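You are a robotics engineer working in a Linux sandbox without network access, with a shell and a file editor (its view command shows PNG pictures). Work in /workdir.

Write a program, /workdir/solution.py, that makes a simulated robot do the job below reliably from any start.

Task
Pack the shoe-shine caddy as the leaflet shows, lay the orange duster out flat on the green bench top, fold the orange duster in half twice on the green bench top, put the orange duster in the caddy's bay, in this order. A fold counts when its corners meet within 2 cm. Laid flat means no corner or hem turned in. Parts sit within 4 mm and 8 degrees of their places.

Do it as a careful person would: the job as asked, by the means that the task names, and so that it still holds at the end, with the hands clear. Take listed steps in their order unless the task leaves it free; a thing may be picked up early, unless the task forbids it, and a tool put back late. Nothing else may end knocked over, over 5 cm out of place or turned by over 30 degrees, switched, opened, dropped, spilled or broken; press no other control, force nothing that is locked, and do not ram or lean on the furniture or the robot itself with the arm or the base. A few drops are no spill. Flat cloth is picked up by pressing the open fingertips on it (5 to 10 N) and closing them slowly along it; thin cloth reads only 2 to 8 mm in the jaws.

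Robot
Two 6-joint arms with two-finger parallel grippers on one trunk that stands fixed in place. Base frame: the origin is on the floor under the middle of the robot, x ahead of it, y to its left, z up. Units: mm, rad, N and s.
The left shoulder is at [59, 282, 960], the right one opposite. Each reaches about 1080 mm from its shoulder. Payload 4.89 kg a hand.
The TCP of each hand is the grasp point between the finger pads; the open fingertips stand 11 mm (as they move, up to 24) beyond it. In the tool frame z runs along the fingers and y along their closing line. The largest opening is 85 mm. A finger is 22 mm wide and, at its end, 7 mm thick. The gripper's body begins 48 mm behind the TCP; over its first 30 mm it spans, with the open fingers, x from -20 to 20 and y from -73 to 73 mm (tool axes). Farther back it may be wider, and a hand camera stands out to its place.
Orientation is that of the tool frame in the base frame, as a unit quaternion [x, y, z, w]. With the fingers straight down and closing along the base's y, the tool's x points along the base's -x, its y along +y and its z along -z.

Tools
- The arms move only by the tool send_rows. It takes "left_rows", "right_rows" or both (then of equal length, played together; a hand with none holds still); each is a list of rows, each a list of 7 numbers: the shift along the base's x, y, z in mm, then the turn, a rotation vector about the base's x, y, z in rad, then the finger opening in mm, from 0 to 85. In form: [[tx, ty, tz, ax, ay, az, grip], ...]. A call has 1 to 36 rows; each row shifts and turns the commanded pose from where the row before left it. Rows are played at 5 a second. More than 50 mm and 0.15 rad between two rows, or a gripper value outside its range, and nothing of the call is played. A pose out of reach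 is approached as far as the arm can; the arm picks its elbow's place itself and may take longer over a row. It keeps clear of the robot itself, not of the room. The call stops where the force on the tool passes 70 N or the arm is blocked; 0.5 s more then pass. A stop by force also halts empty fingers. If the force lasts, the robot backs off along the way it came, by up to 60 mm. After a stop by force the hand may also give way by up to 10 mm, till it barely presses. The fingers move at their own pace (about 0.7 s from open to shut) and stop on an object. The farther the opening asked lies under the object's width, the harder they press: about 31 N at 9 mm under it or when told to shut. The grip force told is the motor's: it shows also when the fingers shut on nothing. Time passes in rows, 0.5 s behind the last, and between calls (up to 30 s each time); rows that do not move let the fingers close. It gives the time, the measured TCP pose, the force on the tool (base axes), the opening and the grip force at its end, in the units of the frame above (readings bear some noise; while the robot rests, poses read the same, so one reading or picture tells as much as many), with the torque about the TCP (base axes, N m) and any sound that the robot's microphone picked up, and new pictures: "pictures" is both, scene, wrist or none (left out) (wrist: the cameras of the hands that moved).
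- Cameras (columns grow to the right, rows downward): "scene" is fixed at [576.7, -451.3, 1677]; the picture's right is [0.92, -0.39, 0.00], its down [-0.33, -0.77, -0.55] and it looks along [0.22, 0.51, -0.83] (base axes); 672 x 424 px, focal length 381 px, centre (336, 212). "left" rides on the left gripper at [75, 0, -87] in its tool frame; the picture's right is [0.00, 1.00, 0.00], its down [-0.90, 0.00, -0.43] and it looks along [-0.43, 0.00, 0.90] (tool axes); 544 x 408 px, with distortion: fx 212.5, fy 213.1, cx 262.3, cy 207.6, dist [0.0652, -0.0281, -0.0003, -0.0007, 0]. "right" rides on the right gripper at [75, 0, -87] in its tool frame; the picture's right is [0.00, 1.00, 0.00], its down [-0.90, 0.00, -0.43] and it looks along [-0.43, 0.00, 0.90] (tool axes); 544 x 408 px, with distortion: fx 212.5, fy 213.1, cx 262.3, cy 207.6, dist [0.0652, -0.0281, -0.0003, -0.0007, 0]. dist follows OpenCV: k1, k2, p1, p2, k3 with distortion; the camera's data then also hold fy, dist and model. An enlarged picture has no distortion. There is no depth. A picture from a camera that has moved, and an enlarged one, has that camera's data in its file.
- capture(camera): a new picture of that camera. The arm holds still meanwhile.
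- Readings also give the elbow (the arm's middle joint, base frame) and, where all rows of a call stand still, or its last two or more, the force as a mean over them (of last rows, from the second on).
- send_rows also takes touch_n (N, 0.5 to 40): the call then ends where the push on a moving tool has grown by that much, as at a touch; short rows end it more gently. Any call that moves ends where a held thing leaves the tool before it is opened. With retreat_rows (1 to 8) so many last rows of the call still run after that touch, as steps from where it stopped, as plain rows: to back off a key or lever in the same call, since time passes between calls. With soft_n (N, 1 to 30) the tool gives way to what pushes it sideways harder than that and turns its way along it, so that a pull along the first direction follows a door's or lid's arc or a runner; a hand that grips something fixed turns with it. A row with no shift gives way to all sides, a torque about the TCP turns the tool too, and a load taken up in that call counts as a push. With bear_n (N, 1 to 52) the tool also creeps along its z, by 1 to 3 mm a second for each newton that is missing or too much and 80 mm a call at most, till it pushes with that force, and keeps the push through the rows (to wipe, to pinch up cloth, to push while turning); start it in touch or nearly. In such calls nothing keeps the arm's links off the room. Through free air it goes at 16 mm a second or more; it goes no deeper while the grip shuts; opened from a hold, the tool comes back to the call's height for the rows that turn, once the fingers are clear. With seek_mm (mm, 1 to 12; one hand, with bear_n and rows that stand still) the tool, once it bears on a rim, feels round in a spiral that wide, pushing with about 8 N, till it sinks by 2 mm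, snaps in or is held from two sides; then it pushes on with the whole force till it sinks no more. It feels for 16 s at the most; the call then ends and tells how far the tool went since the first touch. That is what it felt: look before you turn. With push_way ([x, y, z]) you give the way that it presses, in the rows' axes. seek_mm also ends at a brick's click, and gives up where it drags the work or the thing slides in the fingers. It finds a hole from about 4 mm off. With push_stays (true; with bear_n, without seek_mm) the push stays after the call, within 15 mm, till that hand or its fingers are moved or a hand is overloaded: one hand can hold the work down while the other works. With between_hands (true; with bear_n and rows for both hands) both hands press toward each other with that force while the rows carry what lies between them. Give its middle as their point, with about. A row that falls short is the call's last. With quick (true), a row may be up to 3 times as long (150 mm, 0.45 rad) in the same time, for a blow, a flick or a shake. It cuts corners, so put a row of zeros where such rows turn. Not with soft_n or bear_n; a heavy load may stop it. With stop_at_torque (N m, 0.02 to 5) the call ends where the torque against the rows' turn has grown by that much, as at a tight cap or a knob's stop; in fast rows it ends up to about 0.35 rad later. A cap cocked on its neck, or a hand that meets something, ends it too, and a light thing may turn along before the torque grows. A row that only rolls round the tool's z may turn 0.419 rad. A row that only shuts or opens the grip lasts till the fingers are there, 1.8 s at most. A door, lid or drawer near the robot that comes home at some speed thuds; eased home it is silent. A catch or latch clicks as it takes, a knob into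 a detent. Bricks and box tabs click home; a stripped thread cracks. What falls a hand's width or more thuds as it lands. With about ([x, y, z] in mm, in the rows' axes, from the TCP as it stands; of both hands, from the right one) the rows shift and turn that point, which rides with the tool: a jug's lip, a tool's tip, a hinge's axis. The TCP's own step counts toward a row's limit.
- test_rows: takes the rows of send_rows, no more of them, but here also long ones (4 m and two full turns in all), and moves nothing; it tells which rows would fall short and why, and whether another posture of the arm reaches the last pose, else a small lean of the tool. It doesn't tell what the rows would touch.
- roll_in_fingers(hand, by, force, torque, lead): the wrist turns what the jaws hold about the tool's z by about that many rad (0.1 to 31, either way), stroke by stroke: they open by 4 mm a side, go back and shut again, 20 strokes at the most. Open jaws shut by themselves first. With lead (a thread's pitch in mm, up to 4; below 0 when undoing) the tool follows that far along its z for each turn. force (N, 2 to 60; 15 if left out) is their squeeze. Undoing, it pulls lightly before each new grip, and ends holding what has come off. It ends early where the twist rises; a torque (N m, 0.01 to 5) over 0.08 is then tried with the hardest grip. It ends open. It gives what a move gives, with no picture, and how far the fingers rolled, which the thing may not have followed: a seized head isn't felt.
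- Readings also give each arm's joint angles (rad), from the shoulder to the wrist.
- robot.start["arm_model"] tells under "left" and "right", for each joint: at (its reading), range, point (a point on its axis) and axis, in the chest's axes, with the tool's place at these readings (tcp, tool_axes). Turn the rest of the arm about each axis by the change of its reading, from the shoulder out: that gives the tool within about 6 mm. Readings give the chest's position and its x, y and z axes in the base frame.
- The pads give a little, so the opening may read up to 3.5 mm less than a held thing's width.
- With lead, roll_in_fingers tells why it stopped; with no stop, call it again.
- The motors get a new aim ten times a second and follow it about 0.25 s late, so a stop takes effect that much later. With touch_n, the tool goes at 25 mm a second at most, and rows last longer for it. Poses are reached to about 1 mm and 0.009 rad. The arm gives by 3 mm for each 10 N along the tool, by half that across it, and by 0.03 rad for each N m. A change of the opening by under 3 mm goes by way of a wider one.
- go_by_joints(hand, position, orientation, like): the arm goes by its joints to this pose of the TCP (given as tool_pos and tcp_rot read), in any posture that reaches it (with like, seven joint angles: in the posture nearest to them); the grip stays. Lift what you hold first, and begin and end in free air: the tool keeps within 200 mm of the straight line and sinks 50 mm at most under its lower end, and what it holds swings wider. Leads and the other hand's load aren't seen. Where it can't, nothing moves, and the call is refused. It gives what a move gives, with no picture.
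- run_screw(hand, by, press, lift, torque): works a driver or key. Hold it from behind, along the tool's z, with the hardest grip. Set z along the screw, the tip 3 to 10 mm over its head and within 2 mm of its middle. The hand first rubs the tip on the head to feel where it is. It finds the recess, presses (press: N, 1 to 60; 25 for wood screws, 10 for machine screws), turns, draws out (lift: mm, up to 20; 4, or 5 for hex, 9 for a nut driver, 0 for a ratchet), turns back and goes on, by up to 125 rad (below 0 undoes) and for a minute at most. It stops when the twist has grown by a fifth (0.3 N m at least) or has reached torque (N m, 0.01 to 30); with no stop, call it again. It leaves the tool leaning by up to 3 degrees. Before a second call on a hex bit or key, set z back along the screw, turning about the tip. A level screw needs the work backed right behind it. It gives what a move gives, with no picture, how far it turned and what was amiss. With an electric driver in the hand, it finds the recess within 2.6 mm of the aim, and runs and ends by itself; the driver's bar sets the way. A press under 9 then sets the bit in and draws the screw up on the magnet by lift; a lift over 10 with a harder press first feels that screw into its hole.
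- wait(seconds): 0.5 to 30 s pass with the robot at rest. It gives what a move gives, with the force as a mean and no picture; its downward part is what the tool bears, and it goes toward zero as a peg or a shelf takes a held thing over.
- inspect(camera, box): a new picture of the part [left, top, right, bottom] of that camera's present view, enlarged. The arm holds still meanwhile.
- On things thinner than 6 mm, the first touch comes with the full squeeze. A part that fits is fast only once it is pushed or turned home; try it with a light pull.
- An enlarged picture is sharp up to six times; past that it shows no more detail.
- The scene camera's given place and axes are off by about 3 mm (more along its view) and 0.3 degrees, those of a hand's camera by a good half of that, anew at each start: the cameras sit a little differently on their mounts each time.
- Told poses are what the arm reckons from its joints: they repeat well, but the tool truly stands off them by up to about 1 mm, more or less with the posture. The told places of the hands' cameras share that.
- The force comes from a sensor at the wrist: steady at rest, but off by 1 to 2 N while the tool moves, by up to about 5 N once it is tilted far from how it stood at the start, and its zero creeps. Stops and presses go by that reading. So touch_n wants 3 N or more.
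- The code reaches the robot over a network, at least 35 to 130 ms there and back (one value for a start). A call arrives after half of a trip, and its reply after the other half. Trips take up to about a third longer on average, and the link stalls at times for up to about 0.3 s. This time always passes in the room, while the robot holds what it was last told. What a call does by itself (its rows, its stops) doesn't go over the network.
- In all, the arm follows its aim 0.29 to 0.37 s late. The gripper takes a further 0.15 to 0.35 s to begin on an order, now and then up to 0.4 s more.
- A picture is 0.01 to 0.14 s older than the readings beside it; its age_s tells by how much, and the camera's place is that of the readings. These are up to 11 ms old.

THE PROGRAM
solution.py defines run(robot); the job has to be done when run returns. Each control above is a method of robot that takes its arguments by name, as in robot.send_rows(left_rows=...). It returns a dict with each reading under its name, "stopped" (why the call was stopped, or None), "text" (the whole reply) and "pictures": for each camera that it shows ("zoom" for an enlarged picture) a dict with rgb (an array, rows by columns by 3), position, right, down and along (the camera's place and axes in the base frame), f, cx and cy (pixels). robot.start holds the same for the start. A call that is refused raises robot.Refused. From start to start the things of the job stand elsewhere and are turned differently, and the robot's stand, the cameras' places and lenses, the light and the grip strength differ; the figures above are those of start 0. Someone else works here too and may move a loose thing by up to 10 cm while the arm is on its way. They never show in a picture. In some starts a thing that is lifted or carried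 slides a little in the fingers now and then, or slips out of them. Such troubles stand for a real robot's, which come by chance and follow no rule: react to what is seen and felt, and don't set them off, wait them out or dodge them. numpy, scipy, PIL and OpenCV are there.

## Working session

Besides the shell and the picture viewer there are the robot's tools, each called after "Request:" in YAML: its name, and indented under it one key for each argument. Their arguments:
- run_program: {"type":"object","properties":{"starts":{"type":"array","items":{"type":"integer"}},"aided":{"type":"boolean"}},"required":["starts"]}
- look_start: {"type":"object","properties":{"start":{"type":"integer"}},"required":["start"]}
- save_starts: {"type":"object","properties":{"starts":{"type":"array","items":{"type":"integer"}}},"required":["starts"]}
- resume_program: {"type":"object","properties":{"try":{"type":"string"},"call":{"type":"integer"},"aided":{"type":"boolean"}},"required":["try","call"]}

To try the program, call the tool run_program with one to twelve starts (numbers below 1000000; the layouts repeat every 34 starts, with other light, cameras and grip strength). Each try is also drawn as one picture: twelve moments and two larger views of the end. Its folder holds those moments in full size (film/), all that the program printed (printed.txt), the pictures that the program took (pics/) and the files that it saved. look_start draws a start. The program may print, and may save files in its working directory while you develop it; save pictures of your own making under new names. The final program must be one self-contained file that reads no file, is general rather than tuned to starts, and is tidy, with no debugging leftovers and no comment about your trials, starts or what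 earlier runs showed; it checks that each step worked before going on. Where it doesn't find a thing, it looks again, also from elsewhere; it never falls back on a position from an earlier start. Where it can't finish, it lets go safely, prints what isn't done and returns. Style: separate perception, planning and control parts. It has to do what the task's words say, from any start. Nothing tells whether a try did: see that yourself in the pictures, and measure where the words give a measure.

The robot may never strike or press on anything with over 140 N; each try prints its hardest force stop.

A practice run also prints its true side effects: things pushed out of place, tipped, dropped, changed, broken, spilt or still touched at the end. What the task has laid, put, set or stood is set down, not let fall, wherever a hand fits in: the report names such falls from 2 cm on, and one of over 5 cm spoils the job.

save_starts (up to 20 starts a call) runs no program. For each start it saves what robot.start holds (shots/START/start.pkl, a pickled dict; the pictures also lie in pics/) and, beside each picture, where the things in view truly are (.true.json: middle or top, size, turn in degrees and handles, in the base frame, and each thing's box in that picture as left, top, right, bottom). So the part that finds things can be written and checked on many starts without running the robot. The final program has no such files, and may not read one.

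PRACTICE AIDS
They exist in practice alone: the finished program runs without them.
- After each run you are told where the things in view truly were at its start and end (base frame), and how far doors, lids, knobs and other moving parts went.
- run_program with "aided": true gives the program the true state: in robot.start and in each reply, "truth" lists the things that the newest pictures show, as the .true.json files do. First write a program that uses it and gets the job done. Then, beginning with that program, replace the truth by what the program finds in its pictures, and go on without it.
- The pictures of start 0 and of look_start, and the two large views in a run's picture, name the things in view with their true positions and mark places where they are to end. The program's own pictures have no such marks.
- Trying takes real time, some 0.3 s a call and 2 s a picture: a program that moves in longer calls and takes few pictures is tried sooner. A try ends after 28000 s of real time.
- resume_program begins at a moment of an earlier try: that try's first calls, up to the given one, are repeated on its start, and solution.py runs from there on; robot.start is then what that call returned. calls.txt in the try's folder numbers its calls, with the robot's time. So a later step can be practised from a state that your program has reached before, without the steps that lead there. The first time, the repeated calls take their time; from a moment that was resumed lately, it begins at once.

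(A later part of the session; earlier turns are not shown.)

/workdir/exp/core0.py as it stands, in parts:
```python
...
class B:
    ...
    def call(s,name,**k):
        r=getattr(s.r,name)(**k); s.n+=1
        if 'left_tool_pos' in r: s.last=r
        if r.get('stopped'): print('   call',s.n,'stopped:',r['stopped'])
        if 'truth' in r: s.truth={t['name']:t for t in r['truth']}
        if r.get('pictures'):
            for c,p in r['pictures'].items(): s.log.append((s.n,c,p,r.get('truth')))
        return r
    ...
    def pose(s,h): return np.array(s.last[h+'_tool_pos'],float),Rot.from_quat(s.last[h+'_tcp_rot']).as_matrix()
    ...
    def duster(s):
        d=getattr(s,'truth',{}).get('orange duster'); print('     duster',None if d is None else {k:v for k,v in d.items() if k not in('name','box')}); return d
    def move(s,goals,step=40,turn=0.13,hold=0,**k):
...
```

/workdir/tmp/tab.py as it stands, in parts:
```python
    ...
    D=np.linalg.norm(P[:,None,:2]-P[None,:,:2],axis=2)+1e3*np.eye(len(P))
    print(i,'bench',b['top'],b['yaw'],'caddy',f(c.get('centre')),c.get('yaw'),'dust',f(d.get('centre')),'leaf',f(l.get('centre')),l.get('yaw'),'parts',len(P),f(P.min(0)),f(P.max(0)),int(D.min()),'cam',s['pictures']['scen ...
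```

View /workdir/tmp/a.png

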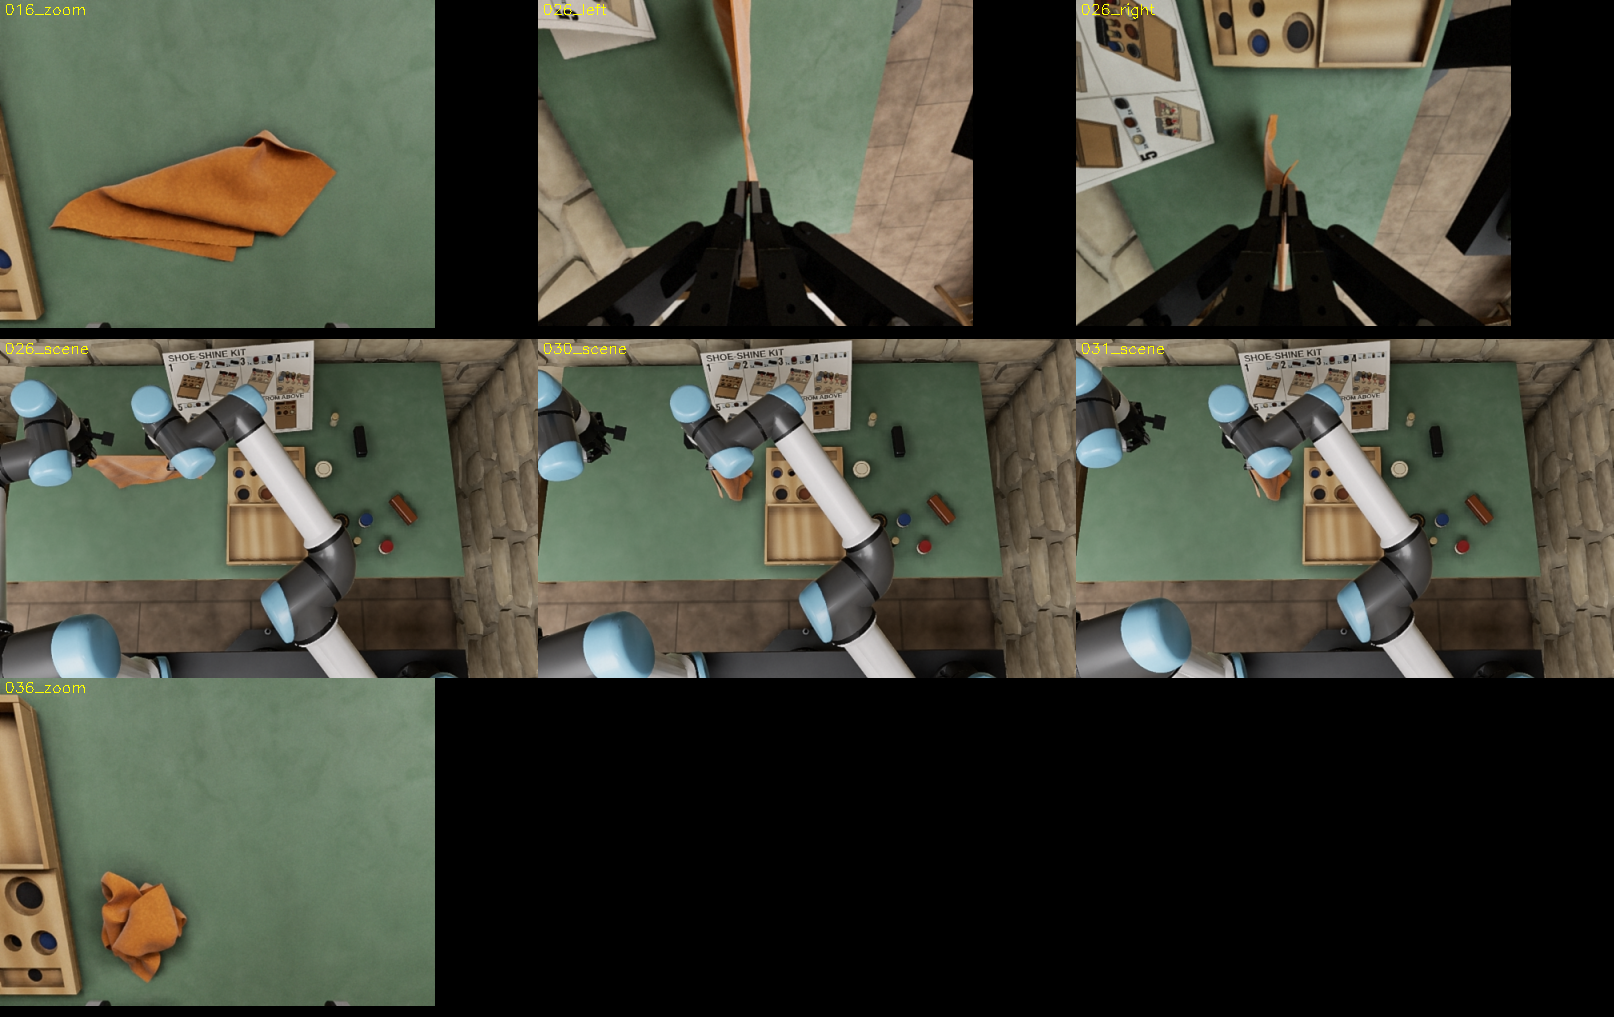

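```bash
cd /workdir/runs/007_start4; cut -c1-260 printed.txt | head -20; cat calls.txt
```

```text
     duster {'centre': [627.0, 335.0, 747.0], 'corners': [[572.0, 476.0, 748.0], [658.0, 139.0, 741.0], [658.0, 139.0, 741.0], [590.0, 504.0, 742.0]], 'top_z': 768.0, 'own_corners': [[658.0, 139.0, 741.0], [699.0, 364.0, 741.0], [590.0, 504.0, 742.0], [681.0, 
   call 3 stopped: stopped in row 4 (right hand): the force on the tool changed by as much as was asked; the commanded pose now lies on the row's line, as far along as the tool got
[3 t=41.2 real=7] touch right [657.0, 169.1, 764.2] F [-0.2, -0.1, 1.5] w 40.0 gf 0.3
[4 t=45.1 real=16] pinched right [657.3, 169.4, 768.5] F [1.0, -2.2, 7.7] w 7.2 gf 18.5
   call 5 stopped: stopped in row 3 (left hand): the force on the tool changed by as much as was asked; the commanded pose now lies on the row's line, as far along as the tool got
[5 t=46.7 real=20] touch left [678.7, 343.8, 765.8] F [0.1, -0.5, 1.9] w 40.0 gf 0.5
[6 t=55.0 real=47] pinched left [678.9, 343.6, 767.2] F [0.0, -0.4, 6.5] w 3.2 gf 8.3
     duster {'centre': [658.0, 322.0, 908.0], 'corners': [[643.0, 453.0, 985.0], [640.0, 183.0, 1013.0], [676.0, 184.0, 817.0], [667.0, 456.0, 1022.0]], 'top_z': 1038.0, 'own_corners': [[640.0, 183.0, 1013.0], [664.0, 186.0, 806.0], [651.0, 447.0, 761.0], [667
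[7 t=57.2 real=56]  left [653.0, 427.2, 1059.1] F [0.5, -6.7, -0.8] w 2.0 gf 4.8
[7 t=57.2 real=56]  right [649.0, 212.1, 1036.1] F [0.0, 6.4, 0.1] w 2.3 gf 31.6
   call 8 stopped: stopped in row 3 (left hand): the held thing left the tool; the commanded pose is now the measured one
[8 t=58.4 real=59]  left [650.7, 442.6, 1081.4] F [0.2, 0.4, 0.4] w 0.4 gf 0.1
[8 t=58.4 real=59]  right [649.8, 210.0, 1035.6] F [0.4, -0.2, -0.8] w 2.3 gf 31.6
[9 t=59.9 real=61]  left [650.6, 459.0, 1100.0] F [0.3, -0.2, -0.2] w 0.4 gf 0.0
[9 t=59.9 real=61]  right [649.9, 209.8, 1035.7] F [0.2, 0.1, -0.1] w 2.3 gf 31.9
[10 t=61.4 real=64]  left [649.8, 470.5, 1099.7] F [0.2, -0.5, -0.1] w 0.4 gf 0.1
[10 t=61.4 real=64]  right [649.9, 209.8, 1035.7] F [-0.1, 0.1, -0.1] w 2.3 gf 32.0
     duster {'centre': [660.0, 213.0, 861.0], 'corners': [[601.0, 232.0, 815.0], [612.0, 186.0, 757.0], [732.0, 167.0, 819.0], [689.0, 262.0, 787.0]], 'top_z': 1033.0, 'own_corners': [[641.0, 181.0, 1011.0], [732.0, 167.0, 819.0], [726.0, 196.0, 741.0], [601.0
     duster {'centre': [661.0, 213.0, 862.0], 'corners': [[603.0, 234.0, 816.0], [613.0, 188.0, 758.0], [732.0, 166.0, 820.0], [692.0, 262.0, 789.0]], 'top_z': 1035.0, 'own_corners': [[643.0, 180.0, 1012.0], [732.0, 166.0, 820.0], [726.0, 196.0, 741.0], [603.0
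     duster {'centre': [669.0, 215.0, 761.0], 'corners': [[596.0, 191.0, 781.0], [692.0, 155.0, 747.0], [770.0, 216.0, 741.0], [667.0, 284.0, 746.0]], 'top_z': 801.0, 'own_corners': [[770.0, 216.0, 741.0], [701.0, 170.0, 749.0], [725.0, 198.0, 741.0], [613.0, 
1 3.7 s send_rows
2 5.5 s send_rows
3 14.4 s send_rows
4 14.5 s capture
5 19.0 s send_rows
6 19.1 s inspect
7 24.4 s send_rows
8 27.7 s send_rows
9 28.9 s send_rows
10 32.2 s send_rows
11 32.3 s inspect
12 35.8 s send_rows
13 39.5 s send_rows
14 41.2 s send_rows
15 45.1 s send_rows
16 46.7 s send_rows
17 55.0 s send_rows
18 57.2 s send_rows
19 58.4 s send_rows
20 59.9 s send_rows
21 61.4 s send_rows
22 61.5 s capture
23 62.4 s send_rows
24 64.4 s send_rows
25 69.6 s send_rows
26 72.7 s send_rows
27 72.8 s inspect
```

```bash
cd /workdir; cat > src/a_head.py <<'E'
"""Pack the shoe-shine caddy, spread the duster, fold it twice and put it in the bay.

Layout of this file: known shapes, geometry, perception, planning, control, the job.
Lengths are in mm, angles in rad, all in the robot's base frame unless said otherwise.
"""
import itertools
from dataclasses import dataclass, field, replace

import cv2
import numpy as np
from scipy import ndimage, optimize
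from scipy.spatial.transform import Rotation

HANDS = ("left", "right")
UP = np.array([0.0, 0.0, 1.0])
BENCH_Z = 740.0

E
cat > src/b_geom.py <<'E'

# ======================================================================================
# Geometry
# ======================================================================================

FINGERS_DOWN = np.diag([-1.0, 1.0, -1.0])


def unit(v):
    v = np.asarray(v, float)
    return v / max(np.linalg.norm(v), 1e-9)


def heading(angle):
    return np.array([np.cos(angle), np.sin(angle)])


def angle_of(v):
    return float(np.arctan2(v[1], v[0]))


def left_of(v):
    return np.array([-v[1], v[0]])


def wrap(angle, period=2 * np.pi):
    return (angle + period / 2) % period - period / 2


def at(xy, z):
    return np.array([xy[0], xy[1], z], float)


def turn2(angle):
    c, s = np.cos(angle), np.sin(angle)
    return np.array([[c, -s], [s, c]])


@dataclass(frozen=True)
class Pose:
    """A pose of the TCP: turned by yaw about the vertical, then leant.

    At yaw 0 the jaws close along y and the camera is on the robot's side. lean is the
    level way in which the fingers point, its length the angle from straight down.
    """
    pos: np.ndarray
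    yaw: float = 0.0
    lean: np.ndarray = field(default_factory=lambda: np.zeros(2))

    @property
    def rot(self):
        leant = Rotation.from_rotvec([self.lean[1], -self.lean[0], 0.0])
        return (leant * Rotation.from_rotvec(self.yaw * UP)).as_matrix() @ FINGERS_DOWN

    @staticmethod
    def from_rot(pos, rot, yaw_near=0.0):
        lean = unit(rot[:2, 2]) * np.arccos(np.clip(-rot[2, 2], -1, 1))
        upright = Rotation.from_rotvec([-lean[1], lean[0], 0.0]).as_matrix() @ rot
        yaw = yaw_near + wrap(angle_of(-upright[:2, 0]) - yaw_near)
        return Pose(np.array(pos, float), yaw, lean)

    def moved(self, shift):
        return replace(self, pos=self.pos + shift)

    def at_height(self, z):
        return replace(self, pos=at(self.pos, z))

    def toward(self, other, share):
        return Pose(self.pos + share * (other.pos - self.pos),
                    self.yaw + share * (other.yaw - self.yaw),
                    self.lean + share * (other.lean - self.lean))

    def turn_to(self, other):
        """An upper bound of the angle turned on the way to the other pose."""
        return float(np.hypot(other.yaw - self.yaw, np.linalg.norm(other.lean - self.lean)))


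class View:
    """A picture with the camera that took it."""

    def __init__(self, picture):
        self.rgb = np.ascontiguousarray(picture["rgb"])
        self.origin = np.array(picture["position"], float)
        self.axes = np.array([picture[k] for k in ("right", "down", "along")], float)
        self.focal = np.array([picture["f"], picture.get("fy", picture["f"])], float)
        self.centre = np.array([picture["cx"], picture["cy"]], float) - 0.5
        self.dist = np.array(picture.get("dist", np.zeros(5)), float)
        self.size = np.array(self.rgb.shape[1::-1])

    def project(self, points):
        """Pixels of base-frame points; those out of the lens's field land far outside."""
        local = (np.asarray(points, float) - self.origin) @ self.axes.T
        depth = np.maximum(local[..., 2], 1e-3)
        x, y = local[..., 0] / depth, local[..., 1] / depth
        r2 = np.minimum(x * x + y * y, 2.6)
        k1, k2, p1, p2, k3 = self.dist
        radial = 1 + r2 * (k1 + r2 * (k2 + r2 * k3))
        x, y = np.clip(x, -5, 5), np.clip(y, -5, 5)
        bent = np.stack([x * radial + 2 * p1 * x * y + p2 * (r2 + 2 * x * x),
                         y * radial + 2 * p2 * x * y + p1 * (r2 + 2 * y * y)], -1)
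        return bent * self.focal + self.centre

    def on_plane(self, pixels, z):
        """Base-frame points where the pixels' rays meet the level plane at height z."""
        pixels = np.asarray(pixels, float)
        flat = (pixels.reshape(-1, 1, 2) - self.centre) / self.focal
        flat = cv2.undistortPoints(flat, np.eye(3), self.dist).reshape(-1, 2)
        rays = np.c_[flat, np.ones(len(flat))] @ self.axes
        length = (z - self.origin[2]) / np.minimum(rays[:, 2], -1e-3)
        return (self.origin + rays * length[:, None]).reshape(pixels.shape[:-1] + (3,))

    def sees(self, points, margin=0):
        pixels = self.project(points)
        return np.all((pixels >= margin) & (pixels <= self.size - 1 - margin), -1)

    def sample(self, image, points):
        """The image's values at the pixels of base-frame points, arranged in two axes."""
        pixels = self.project(points).astype(np.float32)
        return cv2.remap(image, pixels[..., 0], pixels[..., 1], cv2.INTER_LINEAR)


class Grid:
    """A level raster over the base frame: rows run along x, columns along y."""

    def __init__(self, low, high, step):
        self.low, self.step = np.array(low, float), step
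        self.shape = tuple(np.ceil((np.array(high) - self.low) / step).astype(int))

    def points(self, z):
        xy = self.place(np.stack(np.indices(self.shape), -1))
        return np.dstack([xy, np.full(self.shape, float(z))])

    def place(self, cells):
        return self.low + np.asarray(cells, float) * self.step

    def cell(self, xy):
        return (np.asarray(xy, float)[..., :2] - self.low) / self.step

    def read(self, image, xy, outside=0.0):
        cells = np.moveaxis(self.cell(xy), -1, 0)
        return ndimage.map_coordinates(image.astype(np.float32), cells, order=1, cval=outside)

E
cat > src/d_arm.py <<'E'

# ======================================================================================
# Planning: the arms' reach
# ======================================================================================

class Arm:
    """Closed-form kinematics of one arm, in the elbow-up posture that it starts in."""

    def __init__(self, start, hand):
        model = start["arm_model"][hand]
        points = np.array(model["point"]) + np.array(start["chest position"])
        axes = np.array(model["axis"], float)
        self.side = axes[0, 2]
        self.base = points[0]
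        across = unit(axes[1]) * self.side

        def span(a, b):
            step = points[b] - points[a]
            return np.linalg.norm(step - (step @ across) * across)

        self.upper, self.fore, self.wrist_drop = span(1, 3), span(3, 4), 100.0
        self.offset = (points[5] - points[0]) @ across
        tool_z = np.array(model["tool_axes"])[2]
        tcp = np.array(model["tcp"]) + np.array(start["chest position"])
        self.tool = (tcp - points[5]) @ tool_z
        self.limits = np.array(model["range"])[[0, 1, 3, 4, 5, 6]]

    def solve(self, pose):
        """Joint angles and joint places for a pose, or None where it is out of reach."""
        rot = pose.rot
        wrist = pose.pos - self.tool * rot[:, 2]
        level = (wrist - self.base)[:2] * [1, self.side]
        radius = np.linalg.norm(level)
        if radius < self.offset + 20:
            return None
        pan = angle_of(level) - np.arcsin(self.offset / radius)
        out = np.array([np.cos(pan), self.side * np.sin(pan), 0.0])
        across = np.array([-np.sin(pan), self.side * np.cos(pan), 0.0])
        pitch = np.arctan2(-rot[:, 2] @ out, -rot[2, 2])
        link = np.cos(pitch) * out - np.sin(pitch) * UP
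        knuckle = wrist - self.wrist_drop * link
        ahead, height = (knuckle - self.base) @ out, knuckle[2] - self.base[2]
        reach = np.hypot(ahead, height)
        cosine = (reach ** 2 - self.upper ** 2 - self.fore ** 2) / (2 * self.upper * self.fore)
        if abs(cosine) > 1:
            return None
        elbow = np.arccos(cosine)
        lift = np.arctan2(ahead, height) - np.arctan2(self.fore * np.sin(elbow),
                                                      self.upper + self.fore * cosine)
        roll = self.side * np.arctan2(np.cross(-link, rot[:, 0]) @ rot[:, 2], -link @ rot[:, 0])
        unleant = pan - self.side * pose.yaw
        joints = np.array([pan, lift, elbow, lift + elbow - pitch,
                           np.arccos(np.clip(rot[:, 2] @ across, -1, 1)),
                           unleant + wrap(roll - unleant)])
        bend = self.base + self.upper * (np.sin(lift) * out + np.cos(lift) * UP)
        places = [self.base + self.offset * across, bend + self.offset * across, bend,
                  knuckle - self.offset * across, knuckle, wrist]
        return joints, np.array(places)

    def reaches(self, pose):
        solved = self.solve(pose)
        if solved is None:
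            return False
        spare = np.array([0.05, 0.05, 0.0, 0.05, 0.2, 0.05])
        joints = solved[0]
        within = (joints > self.limits[:, 0] + spare) & (joints < self.limits[:, 1] - spare)
        return bool(within.all() and 0.2 < joints[2] < self.limits[2, 1] - 0.12)

    def pose_from(self, reading, hand):
        """The TCP's pose in a reading, its yaw counted the way the last joint is wound."""
        joints = reading[hand + "_joint angles"]
        rot = Rotation.from_quat(reading[hand + "_tcp_rot"]).as_matrix()
        return Pose.from_rot(reading[hand + "_tool_pos"], rot, self.side * (joints[0] - joints[6]))

E
cat > tmp/t_ik.py <<'E'
exec(open('/workdir/src/a_head.py').read()+open('/workdir/src/b_geom.py').read()+open('/workdir/src/d_arm.py').read())
import pickle
for i in (0,1,6):
    s=pickle.load(open(f'/workdir/shots/{i}/start.pkl','rb'))
    for h in HANDS:
        a=Arm(s,h); p=a.pose_from(s,h); q,pl=a.solve(p)
        print(h,a.upper,a.fore,a.offset,a.tool,np.round(q-np.array(s[h+'_joint angles'])[[0,1,3,4,5,6]],3),a.reaches(p))
r={'left_tool_pos':[401.0,-47.5,1118.0],'left_tcp_rot':[0.001,0.956,0.0,0.295],'left_joint angles':[0.894,0.056,0.0,1.789,2.246,2.026,0.798]}
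a=Arm(s,'left');p=a.pose_from(r,'left');print(p,a.solve(p)[0])
E
python3 tmp/t_ik.py
```

```text
left 424.9666000544646 391.9652258761211 133.955747461369 242.03 [ 0.     0.     0.    -0.001 -0.     0.   ] True
right 424.95047426006 392.00119874425275 134.03821943729753 242.08904 [-0.    -0.001  0.     0.    -0.     0.001] True
left 425.0404829676266 391.93965560094443 133.93383726912003 242.0384 [-0.    -0.001  0.001  0.    -0.    -0.   ] True
right 424.98433731673776 392.0296672405343 133.94700214071324 242.02416999999994 [ 0.001  0.001 -0.001  0.001  0.    -0.001] True
left 424.9677219215281 392.02195084196103 134.0037599366451 242.04981 [ 0.     0.    -0.001 -0.001 -0.     0.   ] True
right 425.01331047389675 391.9740551764171 134.02721003495827 242.06686 [ 0.    -0.001 -0.002 -0.003 -0.     0.   ] True
Pose(pos=array([ 401. ,  -47.5, 1118. ]), yaw=np.float64(-0.0020920494461872385), lean=array([ 0.59861392, -0.00062617])) [0.89236422 0.05372986 1.78977905 2.24844649 2.02455362 0.79556319]
```

```bash
cd /workdir; cat > tmp/common.py <<'E'
import glob,pickle,json,os,sys
def load_src(*names):
    return ''.join(open(f).read() for f in sorted(glob.glob('/workdir/src/*.py')) if not names or os.path.basename(f)[0] in names)
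def truth(i):
    T={}
    for c in ('scene','left','right'):
        for t in json.load(open(f'/workdir/shots/{i}/pics/000_{c}.true.json'))['things']: T[t['name']]=t
    return T
def start(i): return pickle.load(open(f'/workdir/shots/{i}/start.pkl','rb'))
def sheet(ims,cols,out='/workdir/tmp/a.png'):
    import numpy as np,cv2
    H=max(i.shape[0] for i in ims);W=max(i.shape[1] for i in ims)
    rows=(len(ims)+cols-1)//cols
    M=np.zeros((rows*H,cols*W,3),np.uint8)
    for k,i in enumerate(ims): M[k//cols*H:k//cols*H+i.shape[0],k%cols*W:k%cols*W+i.shape[1]]=i if i.ndim==3 else i[...,None]
    cv2.imwrite(out,M[:,:,::-1])
E
cat > tmp/v1.py <<'E'
from common import *
exec(load_src())
ims=[]
for i in range(20):
    s=start(i);d=truth(i)['orange duster'];c=np.array(d['centre'])
    g=Grid(c[:2]-160,c[:2]+160,1.0)
    best=None
    for cam in ('left','scene'):
      for j in (i,i+34):
        v=View(start(j)['pictures'][cam]); im=v.sample(v.rgb,g.points(750)).astype(int)
        n=((im[...,0]>im[...,1]*1.25)&(im[...,1]>im[...,2]*1.3)&(im[...,0]>90)).sum()*(-v.axes[2,2])
        if best is None or n>best[0]: best=(n,v)
    v=best[1]; im=v.sample(v.rgb,g.points(750))
    for k,p in enumerate(d['own_corners']):
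        q=g.cell(v.on_plane(v.project(p),750))[::-1].astype(int); cv2.circle(im,tuple(q),5,(0,0,255),1); cv2.putText(im,f'{k}:{p[2]-740:.0f}',tuple(q+5),0,0.4,(255,255,255),1)
    cv2.putText(im,str(i),(5,20),0,0.7,(255,255,0),2); ims.append(im)
sheet(ims,5)
E
cd tmp; python3 v1.py
```

```text
(no output)
```

View /workdir/tmp/a.png

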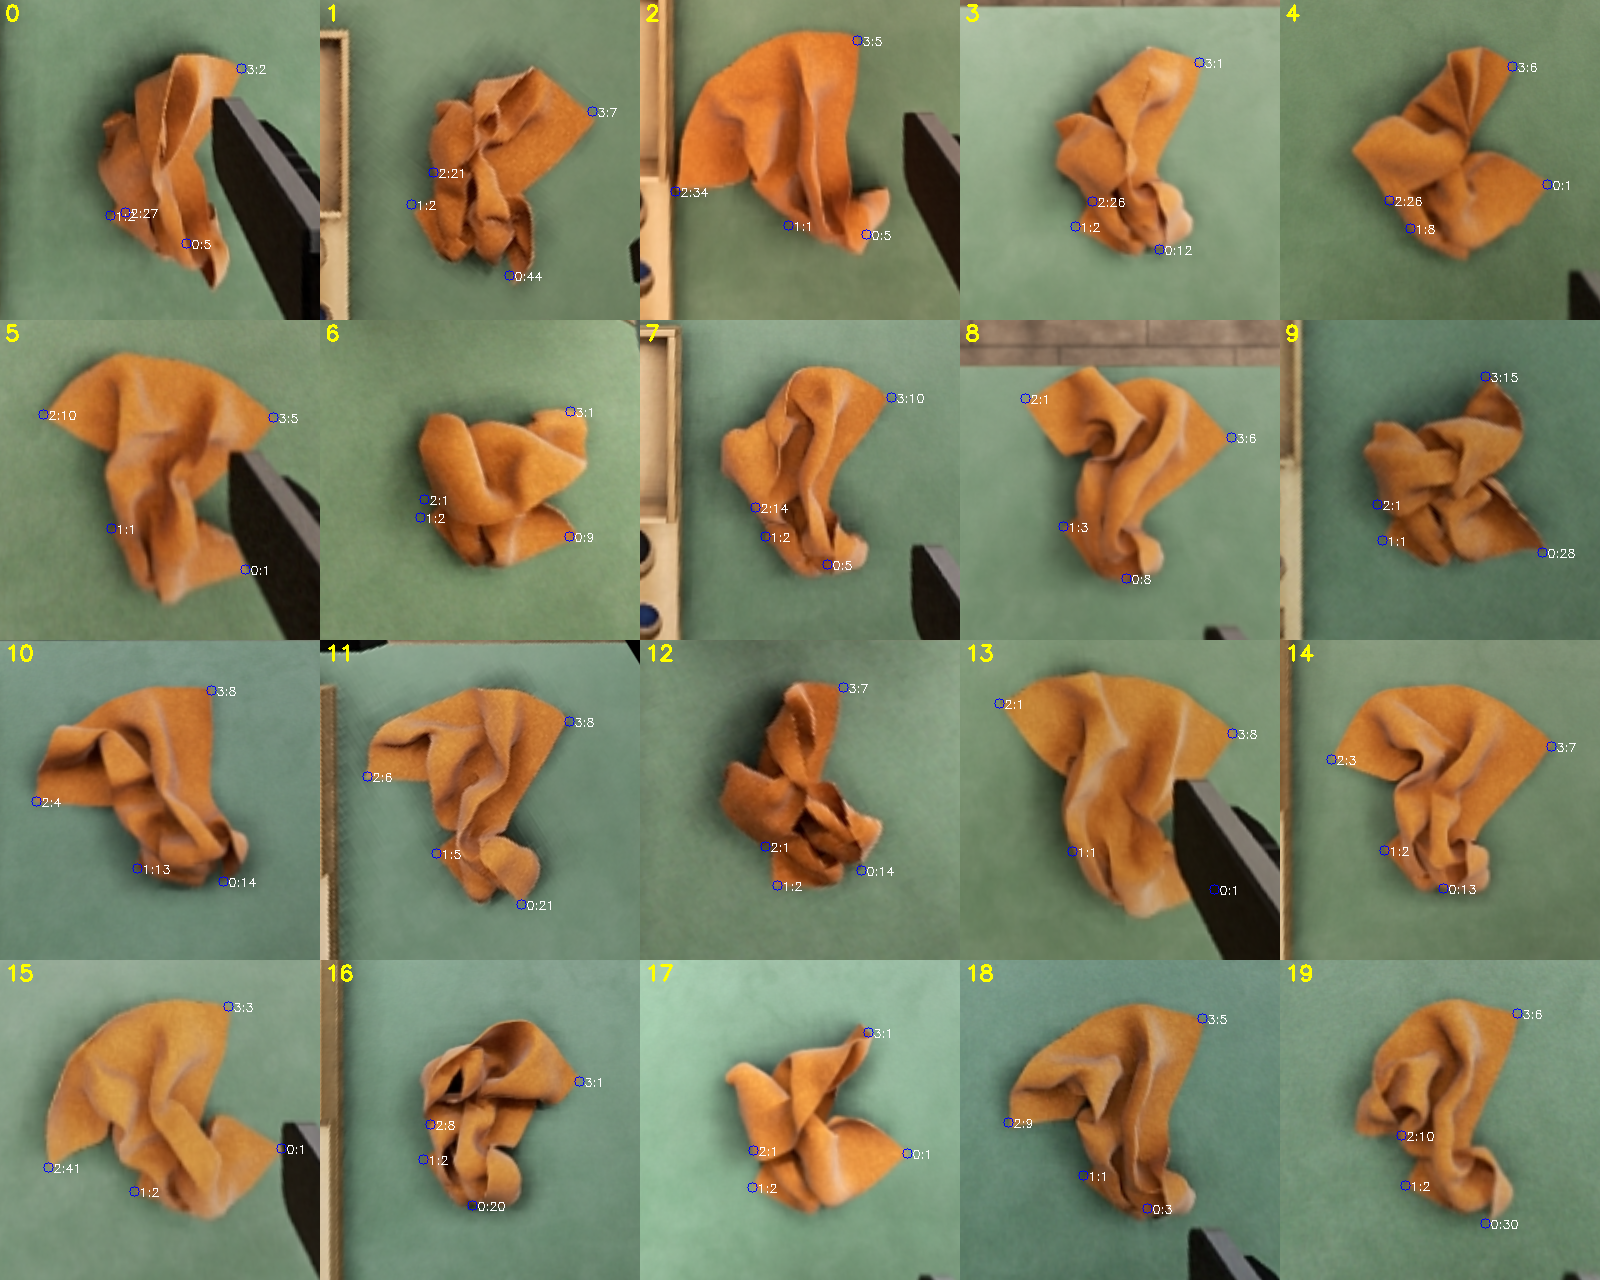

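```bash
cd /workdir; cat > src/g_control.py <<'E'

# ======================================================================================
# Control
# ======================================================================================

class Trouble(Exception):
    """A step that did not go as planned."""


class Hands:
    """Moves the two hands along straight lines between poses and keeps their readings."""

    ROWS_A_CALL = 36

    def __init__(self, robot):
        self.robot = robot
        self.reading = robot.start
        self.arms = {hand: Arm(robot.start, hand) for hand in HANDS}
        self.opening = {hand: 0.0 if self.squeeze(hand) > 5 else min(self.width(hand), 85.0)
                        for hand in HANDS}

    def pose(self, hand):
        return self.arms[hand].pose_from(self.reading, hand)

    def width(self, hand):
        return self.reading[hand + "_gripper_width"]

    def squeeze(self, hand):
        return self.reading[hand + "_gripper_force"]

    def force(self, hand):
        return np.array(self.reading.get(hand + "_mean force", self.reading[hand + "_force"]))

    def send(self, rows, **options):
        """Play rows given by hand; tells why the robot stopped, or None."""
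        count = len(next(iter(rows.values())))
        for first in range(0, count, self.ROWS_A_CALL):
            part = {hand + "_rows": np.round(some[first:first + self.ROWS_A_CALL], 4).tolist()
                    for hand, some in rows.items()}
            self.reading = self.robot.send_rows(**part, **options)
            for hand in rows:
                self.opening[hand] = part[hand + "_rows"][-1][6]
            if self.reading["stopped"]:
                return self.reading["stopped"]
        return None

    def rows_along(self, paths, opening, step, rest):
        """Rows that take each hand through its poses, all hands in step."""
        poses = {hand: [self.pose(hand)] for hand in paths}
        for goals in zip(*paths.values()):
            legs = {hand: (poses[hand][-1], goal) for hand, goal in zip(paths, goals)}
            count = max(max(np.linalg.norm(b.pos - a.pos) / step, a.turn_to(b) / 0.14)
                        for a, b in legs.values())
            count = max(1, int(np.ceil(count)))
            for hand, (a, b) in legs.items():
                poses[hand] += [a.toward(b, (i + 1) / count) for i in range(count)]
        rows = {}
        for hand, line in poses.items():
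            grip = opening.get(hand, self.opening[hand])
            line = line + [line[-1]] * rest
            rows[hand] = np.array([[*(b.pos - a.pos), *Rotation.from_matrix(b.rot @ a.rot.T).as_rotvec(), grip]
                                   for a, b in zip(line, line[1:])])
        return rows

    def move(self, paths, opening=None, step=48.0, rest=0, **options):
        """Go through the poses given by hand; tells why the robot stopped, or None."""
        return self.send(self.rows_along(paths, opening or {}, step, rest), **options)

    def work_jaws(self, openings, **options):
        """Go through the openings given by hand, standing still."""
        return self.send({hand: np.array([[0, 0, 0, 0, 0, 0, w] for w in widths], float)
                          for hand, widths in openings.items()}, **options)

    def picture(self, camera):
        return View(self.robot.capture(camera=camera)["pictures"][camera])

    def enlarged(self, camera, box):
        return View(self.robot.inspect(camera=camera, box=[int(v) for v in box])["pictures"]["zoom"])

E
cat > exp/dev.py <<'E'

# ---------------- dev helpers ----------------
import time, pickle
class Spy:
    """wraps the robot: logs calls, keeps truth and pictures"""
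    def __init__(s,robot,verbose=True):
        s._r=robot; s.start=robot.start; s.Refused=robot.Refused; s.n=0; s.t0=time.time(); s.log=[]; s.verbose=verbose
        s.truth={t['name']:t for t in robot.start.get('truth',[])}; s.last=robot.start
    def __getattr__(s,name):
        f=getattr(s._r,name)
        def call(**k):
            r=f(**k); s.n+=1
            if 'left_tool_pos' in r: s.last=r
            s.truth.update({t['name']:t for t in r.get('truth',[])})
            for c,p in (r.get('pictures') or {}).items(): s.log.append((s.n,c,p,r.get('truth')))
            known=('left_','right_','clock','chest','left joints allow','right joints allow')
            extra=[l for l in r['text'].split('\n') if not l.startswith(known) and 'of its own' not in l and l.strip()]
            extra=[l for l in extra if 'changed by as much' not in l]
            if extra and s.verbose and name not in('capture','inspect'): print('      call',s.n,name,'|'.join(extra)[:230])
            return r
        return call
    def save(s): pickle.dump(s.log,open('log.pkl','wb'))
    def show(s,tag,*hs):
        l=s.last; print(f"[{s.n} t={l['clock']} real={time.time()-s.t0:.0f}]",tag,*[f"{h[0].upper()} {l[h+'_tool_pos']} F{l[h+'_force']} w{l[h+'_gripper_width']} gf{l[h+'_gripper_force']}" for h in hs])
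    def duster(s,quiet=False):
        d=s.truth.get('orange duster')
        if d and not quiet:
            C=np.array(d['own_corners']); print('     duster own',C.astype(int).tolist(),'sides',np.linalg.norm(C-np.roll(C,-1,0),axis=1).astype(int).tolist(),'top',d['top_z'],'open',d['lies_open'])
        return d
E
cat > exp/cl.py <<'E'
def P(x,y,z,yaw=0,lean=(0,0)): return Pose(np.array([x,y,z],float),yaw,np.array(lean,float))
def reach(H,h,pose):
    a=H.arms[h]
    for t in np.arange(0,1.2,0.04):
        p=replace(pose,lean=unit((pose.pos-a.base)[:2])*t)
        if a.reaches(p): return p
    print('UNREACHABLE',h,pose); return pose
def look(H,h,c,z=1060):
    H.move({h:[reach(H,h,P(c[0]+10,c[1],z))]},opening={h:85}); v=H.enlarged(h,[100,0,425,240]); H.robot.duster(); return v
def pinch(H,h,w,force=7,n=4):
    H.move({h:[H.pose(h).at_height(748)]},touch_n=4,step=10); H.robot.show('touch',h)
    H.work_jaws({h:[w,w,*np.linspace(w,0,n+1)[1:],0]},bear_n=force); H.robot.show('pinched',h)
def ny(a,ref=0): return ref+wrap(a-ref,np.pi)
E
cat > exp/e4.py <<'E'
def run(robot):
    R=Spy(robot); H=Hands(R); d=R.duster(); C=np.array(d['own_corners']); b=np.array(R.truth['green bench top']['top']); x0=b[0]-355; by=b[1]
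    dirs={14:(-2.0,1.85),10:(-0.85,2.3),5:(-1.45,1.55)}
    key={880100:14,830100:10,880050:5}[int(b[0]*1000+b[1])]
    a2,a3=dirs[key]
    if key==14: a2,a3=-1.1,1.6
    G={'right':P(*(C[2][:2]-30*heading(a2)),790,ny(a2,-1.0)),'left':P(*(C[3][:2]-30*heading(a3)),790,ny(a3,1.0))}
    H.move({h:[g.at_height(900),g] for h,g in G.items()},opening={'left':42,'right':42})
    for h in G: pinch(H,h,42)
    H.work_jaws({h:[0,0,0] for h in G}); R.show('closed',*HANDS)
    yr=by+70; yl=yr+215; yaws={'right':-np.pi/4,'left':np.pi/4}
    def both(x,z,yl): return {'right':reach(H,'right',P(x,yr,z,-np.pi/4*-1*0+np.pi/4*1-np.pi/2*0)),'left':reach(H,'left',P(x,yl,z,-np.pi/4))}
    def both(x,z,yl): return {'right':reach(H,'right',P(x,yr,z,G['right'].yaw+wrap(-3*np.pi/4-a2))),'left':reach(H,'left',P(x,yl,z,G['left'].yaw+wrap(3*np.pi/4-a3)))}
    def go(pts,yl,**k):
        B=[both(x,z,yl) for x,z in pts]; H.move({h:[p[h] for p in B] for h in HANDS},**k)
    go([(x0+200,1030)],yl,rest=2); R.show('up',*HANDS)
    for i in range(5):
        if abs(H.force('left')[1]-H.force('right')[1])>4: break
        yl+=6; go([(x0+200,1030)],yl,rest=2); R.show('stretch',*HANDS)
    H.picture('scene'); R.duster()
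    go([(x0+310,1030),(x0+310,1000),(x0+230,900),(x0+130,810),(x0+50,770)],yl-3,step=35); R.show('laid',*HANDS)
    H.work_jaws({h:[20,40,45] for h in HANDS}); 
    H.move({h:[H.pose(h).at_height(860)] for h in HANDS}); H.move({'right':[P(550,-150,1000)]})
    look(H,'left',[x0+180,by+180])
    R.save()
E
cat > mk.sh <<'E'
#!/bin/bash
# mk.sh exp/file... : build an experiment as solution.py
cd /workdir; cat src/[a-y]_*.py exp/dev.py "$@" > solution.py; python3 -m py_compile solution.py
E
chmod +x mk.sh; ./mk.sh exp/cl.py exp/e4.py
```

```text
(no output)
```

Request:
run_program:
  starts: [14,10,5]
  aided: true

```text
start 14: the program ran to its end; ended at 40 s after 14 calls; force stops 0; side effects: none; picture: runs/008_start14/film.png
truly, at the start (base frame, mm): black wax tin middle [772.0, -452.0, 753.0], turned 7.0 degrees; brown wax tin middle [766.0, -220.0, 753.0], turned 71.0 degrees; cream wax tin middle [607.0, -198.0, 753.0], turned 31.0 degrees; black dauber middle [727.0, -289.0, 768.0], turned -101.0 degrees; brown dauber middle [872.0, -284.0, 768.0], turned -83.0 degrees; cream dauber middle [853.0, -212.0, 768.0], turned -161.0 degrees; blue cream pot middle [654.0, -440.0, 763.0], turned -34.0 degrees; red cream pot middle [626.0, -353.0, 763.0], turned -97.0 degrees; black buffing brush middle [611.0, -279.0, 758.0], turned -179.0 degrees; brown buffing brush middle [828.0, -356.0, 758.0], turned 14.0 degrees; orange duster middle [736.0, 262.0, 757.0], its own corners [[823.0, 265.0, 753.0], [790.0, 205.0, 742.0], [697.0, 152.0, 743.0], [683.0, 374.0, 747.0]], 36% lying open; green bench top top [880.0, 100.0, 740.0], turned -90.0 degrees; caddy's bay top [652.0, -10.0, 752.0], turned -90.0 degrees; shoe-shine caddy middle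 [745.0, -10.0, 758.0], turned -90.0 degrees
truly, at the end (base frame, mm): black wax tin middle [772.0, -452.0, 753.0], turned 7.0 degrees; brown wax tin middle [766.0, -220.0, 753.0], turned 71.0 degrees; cream wax tin middle [607.0, -198.0, 753.0], turned 31.0 degrees; black dauber middle [727.0, -289.0, 768.0], turned -101.0 degrees; brown dauber middle [872.0, -284.0, 768.0], turned -83.0 degrees; cream dauber middle [853.0, -212.0, 768.0], turned -161.0 degrees; blue cream pot middle [654.0, -440.0, 763.0], turned -34.0 degrees; red cream pot middle [626.0, -353.0, 763.0], turned -97.0 degrees; black buffing brush middle [611.0, -279.0, 758.0], turned -179.0 degrees; brown buffing brush middle [828.0, -356.0, 758.0], turned 14.0 degrees; orange duster middle [681.0, 279.0, 747.0], its own corners [[809.0, 413.0, 741.0], [780.0, 153.0, 742.0], [555.0, 146.0, 752.0], [575.0, 408.0, 741.0]], 78% lying open; green bench top top [880.0, 100.0, 740.0], turned -90.0 degrees; caddy's bay top [652.0, -10.0, 752.0], turned -90.0 degrees; shoe-shine caddy middle [745.0, -10.0, 758.0], turned -90.0 degrees
     duster own [[823, 265, 753], [790, 205, 742], [697, 152, 743], [683, 374, 747]] sides [69, 107, 222, 177] top 803.0 open 0.36
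[2 t=6.0 real=5] touch R [683.4, 178.8, 763.8] F[-0.2, 0.6, 1.9] w42.5 gf0.2
[3 t=9.5 real=13] pinched R [683.8, 179.5, 765.7] F[-0.3, 2.0, 7.1] w2.3 gf27.4
[4 t=11.7 real=18] touch L [683.6, 344.6, 764.2] F[0.0, -0.2, 2.5] w42.5 gf0.4
[5 t=19.7 real=35] pinched L [684.4, 344.7, 766.0] F[2.2, -0.9, 6.8] w2.3 gf5.4
[6 t=21.1 real=39] closed L [684.4, 344.7, 766.0] F[1.9, -1.1, 6.9] w2.3 gf5.6 R [683.6, 179.4, 766.0] F[-0.2, 0.0, 0.6] w2.3 gf26.9
[7 t=24.2 real=48] up L [724.8, 383.5, 1026.4] F[0.4, -3.0, 0.6] w2.3 gf5.7 R [724.8, 170.5, 1029.4] F[0.2, 3.0, -0.3] w2.3 gf27.4
     duster own [[742, 381, 782], [716, 168, 818], [706, 150, 1013], [712, 398, 976]] sides [217, 196, 250, 197] top 1032.0 open 0.15
UNREACHABLE right Pose(pos=array([575., 170., 770.]), yaw=-2.356194490192345, lean=array([0., 0.]))
[9 t=28.3 real=58] laid L [574.9, 382.7, 770.9] F[-0.1, -2.5, 0.9] w2.3 gf5.5 R [575.3, 170.7, 770.2] F[0.0, 2.6, -0.1] w2.3 gf27.3
     duster own [[809, 413, 741], [780, 153, 742], [555, 146, 752], [575, 408, 741]] sides [261, 225, 262, 234] top 770.0 open 0.78

start 10: the program ran to its end; ended at 47 s after 19 calls; force stops 0; side effects: none; picture: runs/008_start10/film.png
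truly, at the start (base frame, mm): black wax tin middle [805.0, -442.0, 753.0], turned 154.0 degrees; brown wax tin middle [693.0, -393.0, 753.0], turned 144.0 degrees; cream wax tin middle [698.0, -171.0, 753.0], turned 87.0 degrees; black dauber middle [673.0, -299.0, 768.0], turned 36.0 degrees; brown dauber middle [613.0, -183.0, 768.0], turned 88.0 degrees; cream dauber middle [884.0, -366.0, 768.0], turned 140.0 degrees; blue cream pot middle [558.0, -225.0, 763.0], turned -58.0 degrees; red cream pot middle [620.0, -315.0, 763.0], turned -85.0 degrees; black buffing brush middle [796.0, -203.0, 758.0], turned -148.0 degrees; brown buffing brush middle [771.0, -303.0, 758.0], turned -15.0 degrees; orange duster middle [632.0, 310.0, 759.0], its own corners [[712.0, 373.0, 754.0], [700.0, 288.0, 753.0], [634.0, 184.0, 744.0], [522.0, 362.0, 748.0]], 34% lying open; green bench top top [830.0, 100.0, 740.0], turned -90.0 degrees; caddy's bay top [602.0, -10.0, 752.0], turned -90.0 degrees; shoe-shine caddy middle [695.0, -10.0, 758.0], turned -90.0 degrees
truly, at the end (base frame, mm): black wax tin middle [805.0, -442.0, 753.0], turned 154.0 degrees; brown wax tin middle [693.0, -393.0, 753.0], turned 144.0 degrees; cream wax tin middle [698.0, -171.0, 753.0], turned 87.0 degrees; black dauber middle [673.0, -299.0, 768.0], turned 36.0 degrees; brown dauber middle [613.0, -183.0, 768.0], turned 88.0 degrees; cream dauber middle [884.0, -366.0, 768.0], turned 140.0 degrees; blue cream pot middle [558.0, -225.0, 763.0], turned -58.0 degrees; red cream pot middle [620.0, -315.0, 763.0], turned -85.0 degrees; black buffing brush middle [796.0, -203.0, 758.0], turned -148.0 degrees; brown buffing brush middle [771.0, -303.0, 758.0], turned -15.0 degrees; orange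 duster middle [683.0, 189.0, 751.0], its own corners [[827.0, 247.0, 741.0], [768.0, 219.0, 741.0], [510.0, 144.0, 752.0], [662.0, 142.0, 741.0]], 44% lying open; green bench top top [830.0, 100.0, 740.0], turned -90.0 degrees; caddy's bay top [602.0, -10.0, 752.0], turned -90.0 degrees; shoe-shine caddy middle [695.0, -10.0, 758.0], turned -90.0 degrees
     duster own [[712, 373, 754], [700, 288, 753], [634, 184, 744], [522, 362, 748]] sides [85, 123, 210, 190] top 804.0 open 0.34
[2 t=6.9 real=8] touch R [613.8, 206.6, 763.8] F[0.1, 0.2, 1.7] w42.2 gf0.1
[3 t=10.2 real=15] pinched R [614.3, 206.9, 765.6] F[0.3, 1.6, 7.2] w1.9 gf28.3
[4 t=12.3 real=20] touch L [541.2, 339.6, 764.0] F[-0.1, 0.0, 1.4] w41.9 gf0.0
[5 t=20.1 real=40] pinched L [541.7, 339.7, 765.6] F[-0.5, 0.0, 7.9] w2.6 gf7.5
[6 t=21.4 real=44] closed L [541.5, 339.7, 765.8] F[0.2, -0.2, 3.7] w2.6 gf7.4 R [614.1, 206.8, 766.0] F[0.8, 0.2, 1.1] w1.9 gf27.3
[7 t=24.7 real=54] up L [674.3, 384.4, 1027.4] F[0.0, -1.6, 0.2] w1.9 gf6.2 R [674.2, 171.0, 1029.5] F[0.3, 2.0, -1.0] w1.6 gf28.1
      call 8 send_rows stopped in row 3 (left hand): the held thing left the tool; the commanded pose is now the measured one
[8 t=25.9 real=57] stretch L [675.1, 391.0, 1029.6] F[-0.1, -0.6, 0.1] w0.0 gf0.1 R [676.1, 169.6, 1029.6] F[0.3, 0.7, 0.4] w1.6 gf27.7
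[9 t=27.2 real=60] stretch L [674.9, 397.0, 1030.5] F[-0.3, -0.6, -0.2] w0.0 gf0.0 R [675.1, 169.9, 1029.8] F[0.3, 0.8, -0.1] w1.6 gf27.7
[10 t=28.5 real=62] stretch L [675.0, 402.9, 1029.9] F[0.1, -0.3, -0.1] w0.0 gf0.0 R [674.2, 170.1, 1029.6] F[0.6, 0.7, -0.1] w1.6 gf27.9
[11 t=29.8 real=65] stretch L [675.0, 409.0, 1029.8] F[0.1, -0.4, -0.1] w0.0 gf0.2 R [675.3, 169.9, 1030.6] F[0.6, 0.5, -0.7] w1.6 gf27.6
[12 t=31.1 real=67] stretch L [675.4, 414.8, 1029.8] F[0.3, -0.5, -0.3] w0.0 gf0.0 R [675.1, 169.9, 1030.4] F[0.5, 0.2, -0.6] w1.6 gf27.6
     duster own [[726, 245, 741], [700, 209, 773], [652, 147, 1003], [681, 141, 843]] sides [54, 242, 162, 152] top 1040.0 open 0.14
UNREACHABLE right Pose(pos=array([605., 170., 810.]), yaw=-2.356194490192345, lean=array([0., 0.]))
UNREACHABLE right Pose(pos=array([525., 170., 770.]), yaw=-2.356194490192345, lean=array([0., 0.]))
[14 t=35.2 real=78] laid L [524.7, 412.0, 770.4] F[0.4, -0.2, 0.9] w0.0 gf0.0 R [526.0, 168.9, 769.7] F[0.8, 0.7, -0.7] w1.6 gf27.4
     duster own [[827, 247, 741], [768, 219, 741], [510, 144, 752], [662, 142, 741]] sides [65, 268, 152, 195] top 776.0 open 0.44

start 5: the program ran to its end; ended at 42 s after 19 calls; force stops 0; side effects: none; picture: runs/008_start5/film.png
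truly, at the start (base frame, mm): black wax tin middle [740.0, -289.0, 753.0], turned 111.0 degrees; brown wax tin middle [632.0, -232.0, 753.0], turned 25.0 degrees; cream wax tin middle [612.0, -493.0, 753.0], turned 99.0 degrees; black dauber middle [674.0, -336.0, 768.0], turned 60.0 degrees; brown dauber middle [764.0, -492.0, 768.0], turned -91.0 degrees; cream dauber middle [735.0, -379.0, 768.0], turned -154.0 degrees; blue cream pot middle [852.0, -232.0, 763.0], turned 149.0 degrees; red cream pot middle [542.0, -401.0, 763.0], turned -84.0 degrees; black buffing brush middle [618.0, -370.0, 758.0], turned -85.0 degrees; brown buffing brush middle [945.0, -427.0, 758.0], turned 100.0 degrees; orange duster middle [729.0, 315.0, 752.0], its own corners [[827.0, 405.0, 741.0], [786.0, 268.0, 741.0], [663.0, 199.0, 750.0], [670.0, 431.0, 745.0]], 44% lying open; green bench top top [880.0, 50.0, 740.0], turned -90.0 degrees; caddy's bay top [652.0, -60.0, 752.0], turned -90.0 degrees; shoe-shine caddy middle [745.0, -60.0, 758.0], turned -90.0 degrees
truly, at the end (base frame, mm): black wax tin middle [740.0, -289.0, 753.0], turned 111.0 degrees; brown wax tin middle [632.0, -232.0, 753.0], turned 25.0 degrees; cream wax tin middle [612.0, -493.0, 753.0], turned 99.0 degrees; black dauber middle [674.0, -336.0, 768.0], turned 60.0 degrees; brown dauber middle [764.0, -492.0, 768.0], turned -91.0 degrees; cream dauber middle [735.0, -379.0, 768.0], turned -154.0 degrees; blue cream pot middle [852.0, -232.0, 763.0], turned 149.0 degrees; red cream pot middle [542.0, -401.0, 763.0], turned -84.0 degrees; black buffing brush middle [618.0, -370.0, 758.0], turned -85.0 degrees; brown buffing brush middle [945.0, -427.0, 758.0], turned 100.0 degrees; orange duster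 middle [717.0, 329.0, 753.0], its own corners [[777.0, 395.0, 741.0], [813.0, 271.0, 742.0], [737.0, 375.0, 741.0], [558.0, 348.0, 756.0]], 36% lying open; green bench top top [880.0, 50.0, 740.0], turned -90.0 degrees; caddy's bay top [652.0, -60.0, 752.0], turned -90.0 degrees; shoe-shine caddy middle [745.0, -60.0, 758.0], turned -90.0 degrees
     duster own [[827, 405, 741], [786, 268, 741], [663, 199, 750], [670, 431, 745]] sides [143, 141, 232, 159] top 788.0 open 0.44
[2 t=5.0 real=5] touch R [662.7, 227.7, 788.1] F[0.2, -0.4, 0.6] w42.0 gf0.0
[3 t=7.2 real=8] pinched R [663.4, 227.6, 782.9] F[-0.4, -3.1, 3.6] w0.0 gf25.7
[4 t=9.1 real=12] touch L [670.1, 406.7, 763.9] F[0.0, 0.4, 2.3] w42.3 gf0.0
[5 t=16.9 real=37] pinched L [670.1, 406.8, 765.7] F[-1.4, 0.0, 7.3] w2.4 gf8.2
[6 t=18.2 real=41] closed L [670.1, 406.8, 765.7] F[-1.2, -0.2, 7.3] w2.4 gf7.6 R [663.2, 227.8, 781.7] F[-0.2, 0.0, 0.4] w0.0 gf25.3
[7 t=20.6 real=50] up L [724.1, 334.4, 1027.9] F[-0.3, 0.6, -0.4] w2.4 gf7.7 R [724.6, 120.2, 1030.0] F[0.1, -0.2, 0.2] w0.0 gf25.4
[8 t=21.9 real=54] stretch L [725.0, 341.6, 1030.2] F[0.1, 0.0, -0.3] w2.4 gf8.0 R [725.5, 120.5, 1029.8] F[-0.3, -0.2, 0.5] w0.0 gf26.0
[9 t=23.1 real=58] stretch L [725.1, 346.9, 1030.1] F[-0.1, -0.4, 0.1] w2.4 gf7.5 R [724.8, 118.9, 1030.6] F[-0.7, -0.2, 0.2] w0.0 gf25.9
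[10 t=24.3 real=63] stretch L [724.8, 352.6, 1029.9] F[0.1, 0.6, -0.3] w2.4 gf7.8 R [724.6, 120.1, 1029.5] F[-0.2, -0.3, 0.6] w0.0 gf25.7
[11 t=25.6 real=68] stretch L [724.8, 359.0, 1029.9] F[0.3, 0.3, -0.5] w2.4 gf7.5 R [725.6, 120.5, 1030.5] F[-0.4, 0.0, 0.4] w0.0 gf25.8
[12 t=26.8 real=71] stretch L [725.0, 365.7, 1029.7] F[0.1, 0.0, -0.7] w2.4 gf7.8 R [724.7, 120.3, 1029.6] F[0.0, -0.2, 0.1] w0.0 gf26.1
     duster own [[733, 372, 795], [760, 254, 741], [741, 364, 805], [713, 366, 981]] sides [132, 128, 178, 187] top 1024.0 open 0.18
[14 t=30.7 real=85] laid L [574.8, 361.8, 770.4] F[0.8, 0.5, -0.1] w2.4 gf7.3 R [574.9, 119.9, 770.2] F[0.1, -0.5, 0.7] w0.0 gf26.3
     duster own [[777, 395, 741], [813, 271, 742], [737, 375, 741], [558, 348, 756]] sides [129, 128, 181, 224] top 774.0 open 0.36
```

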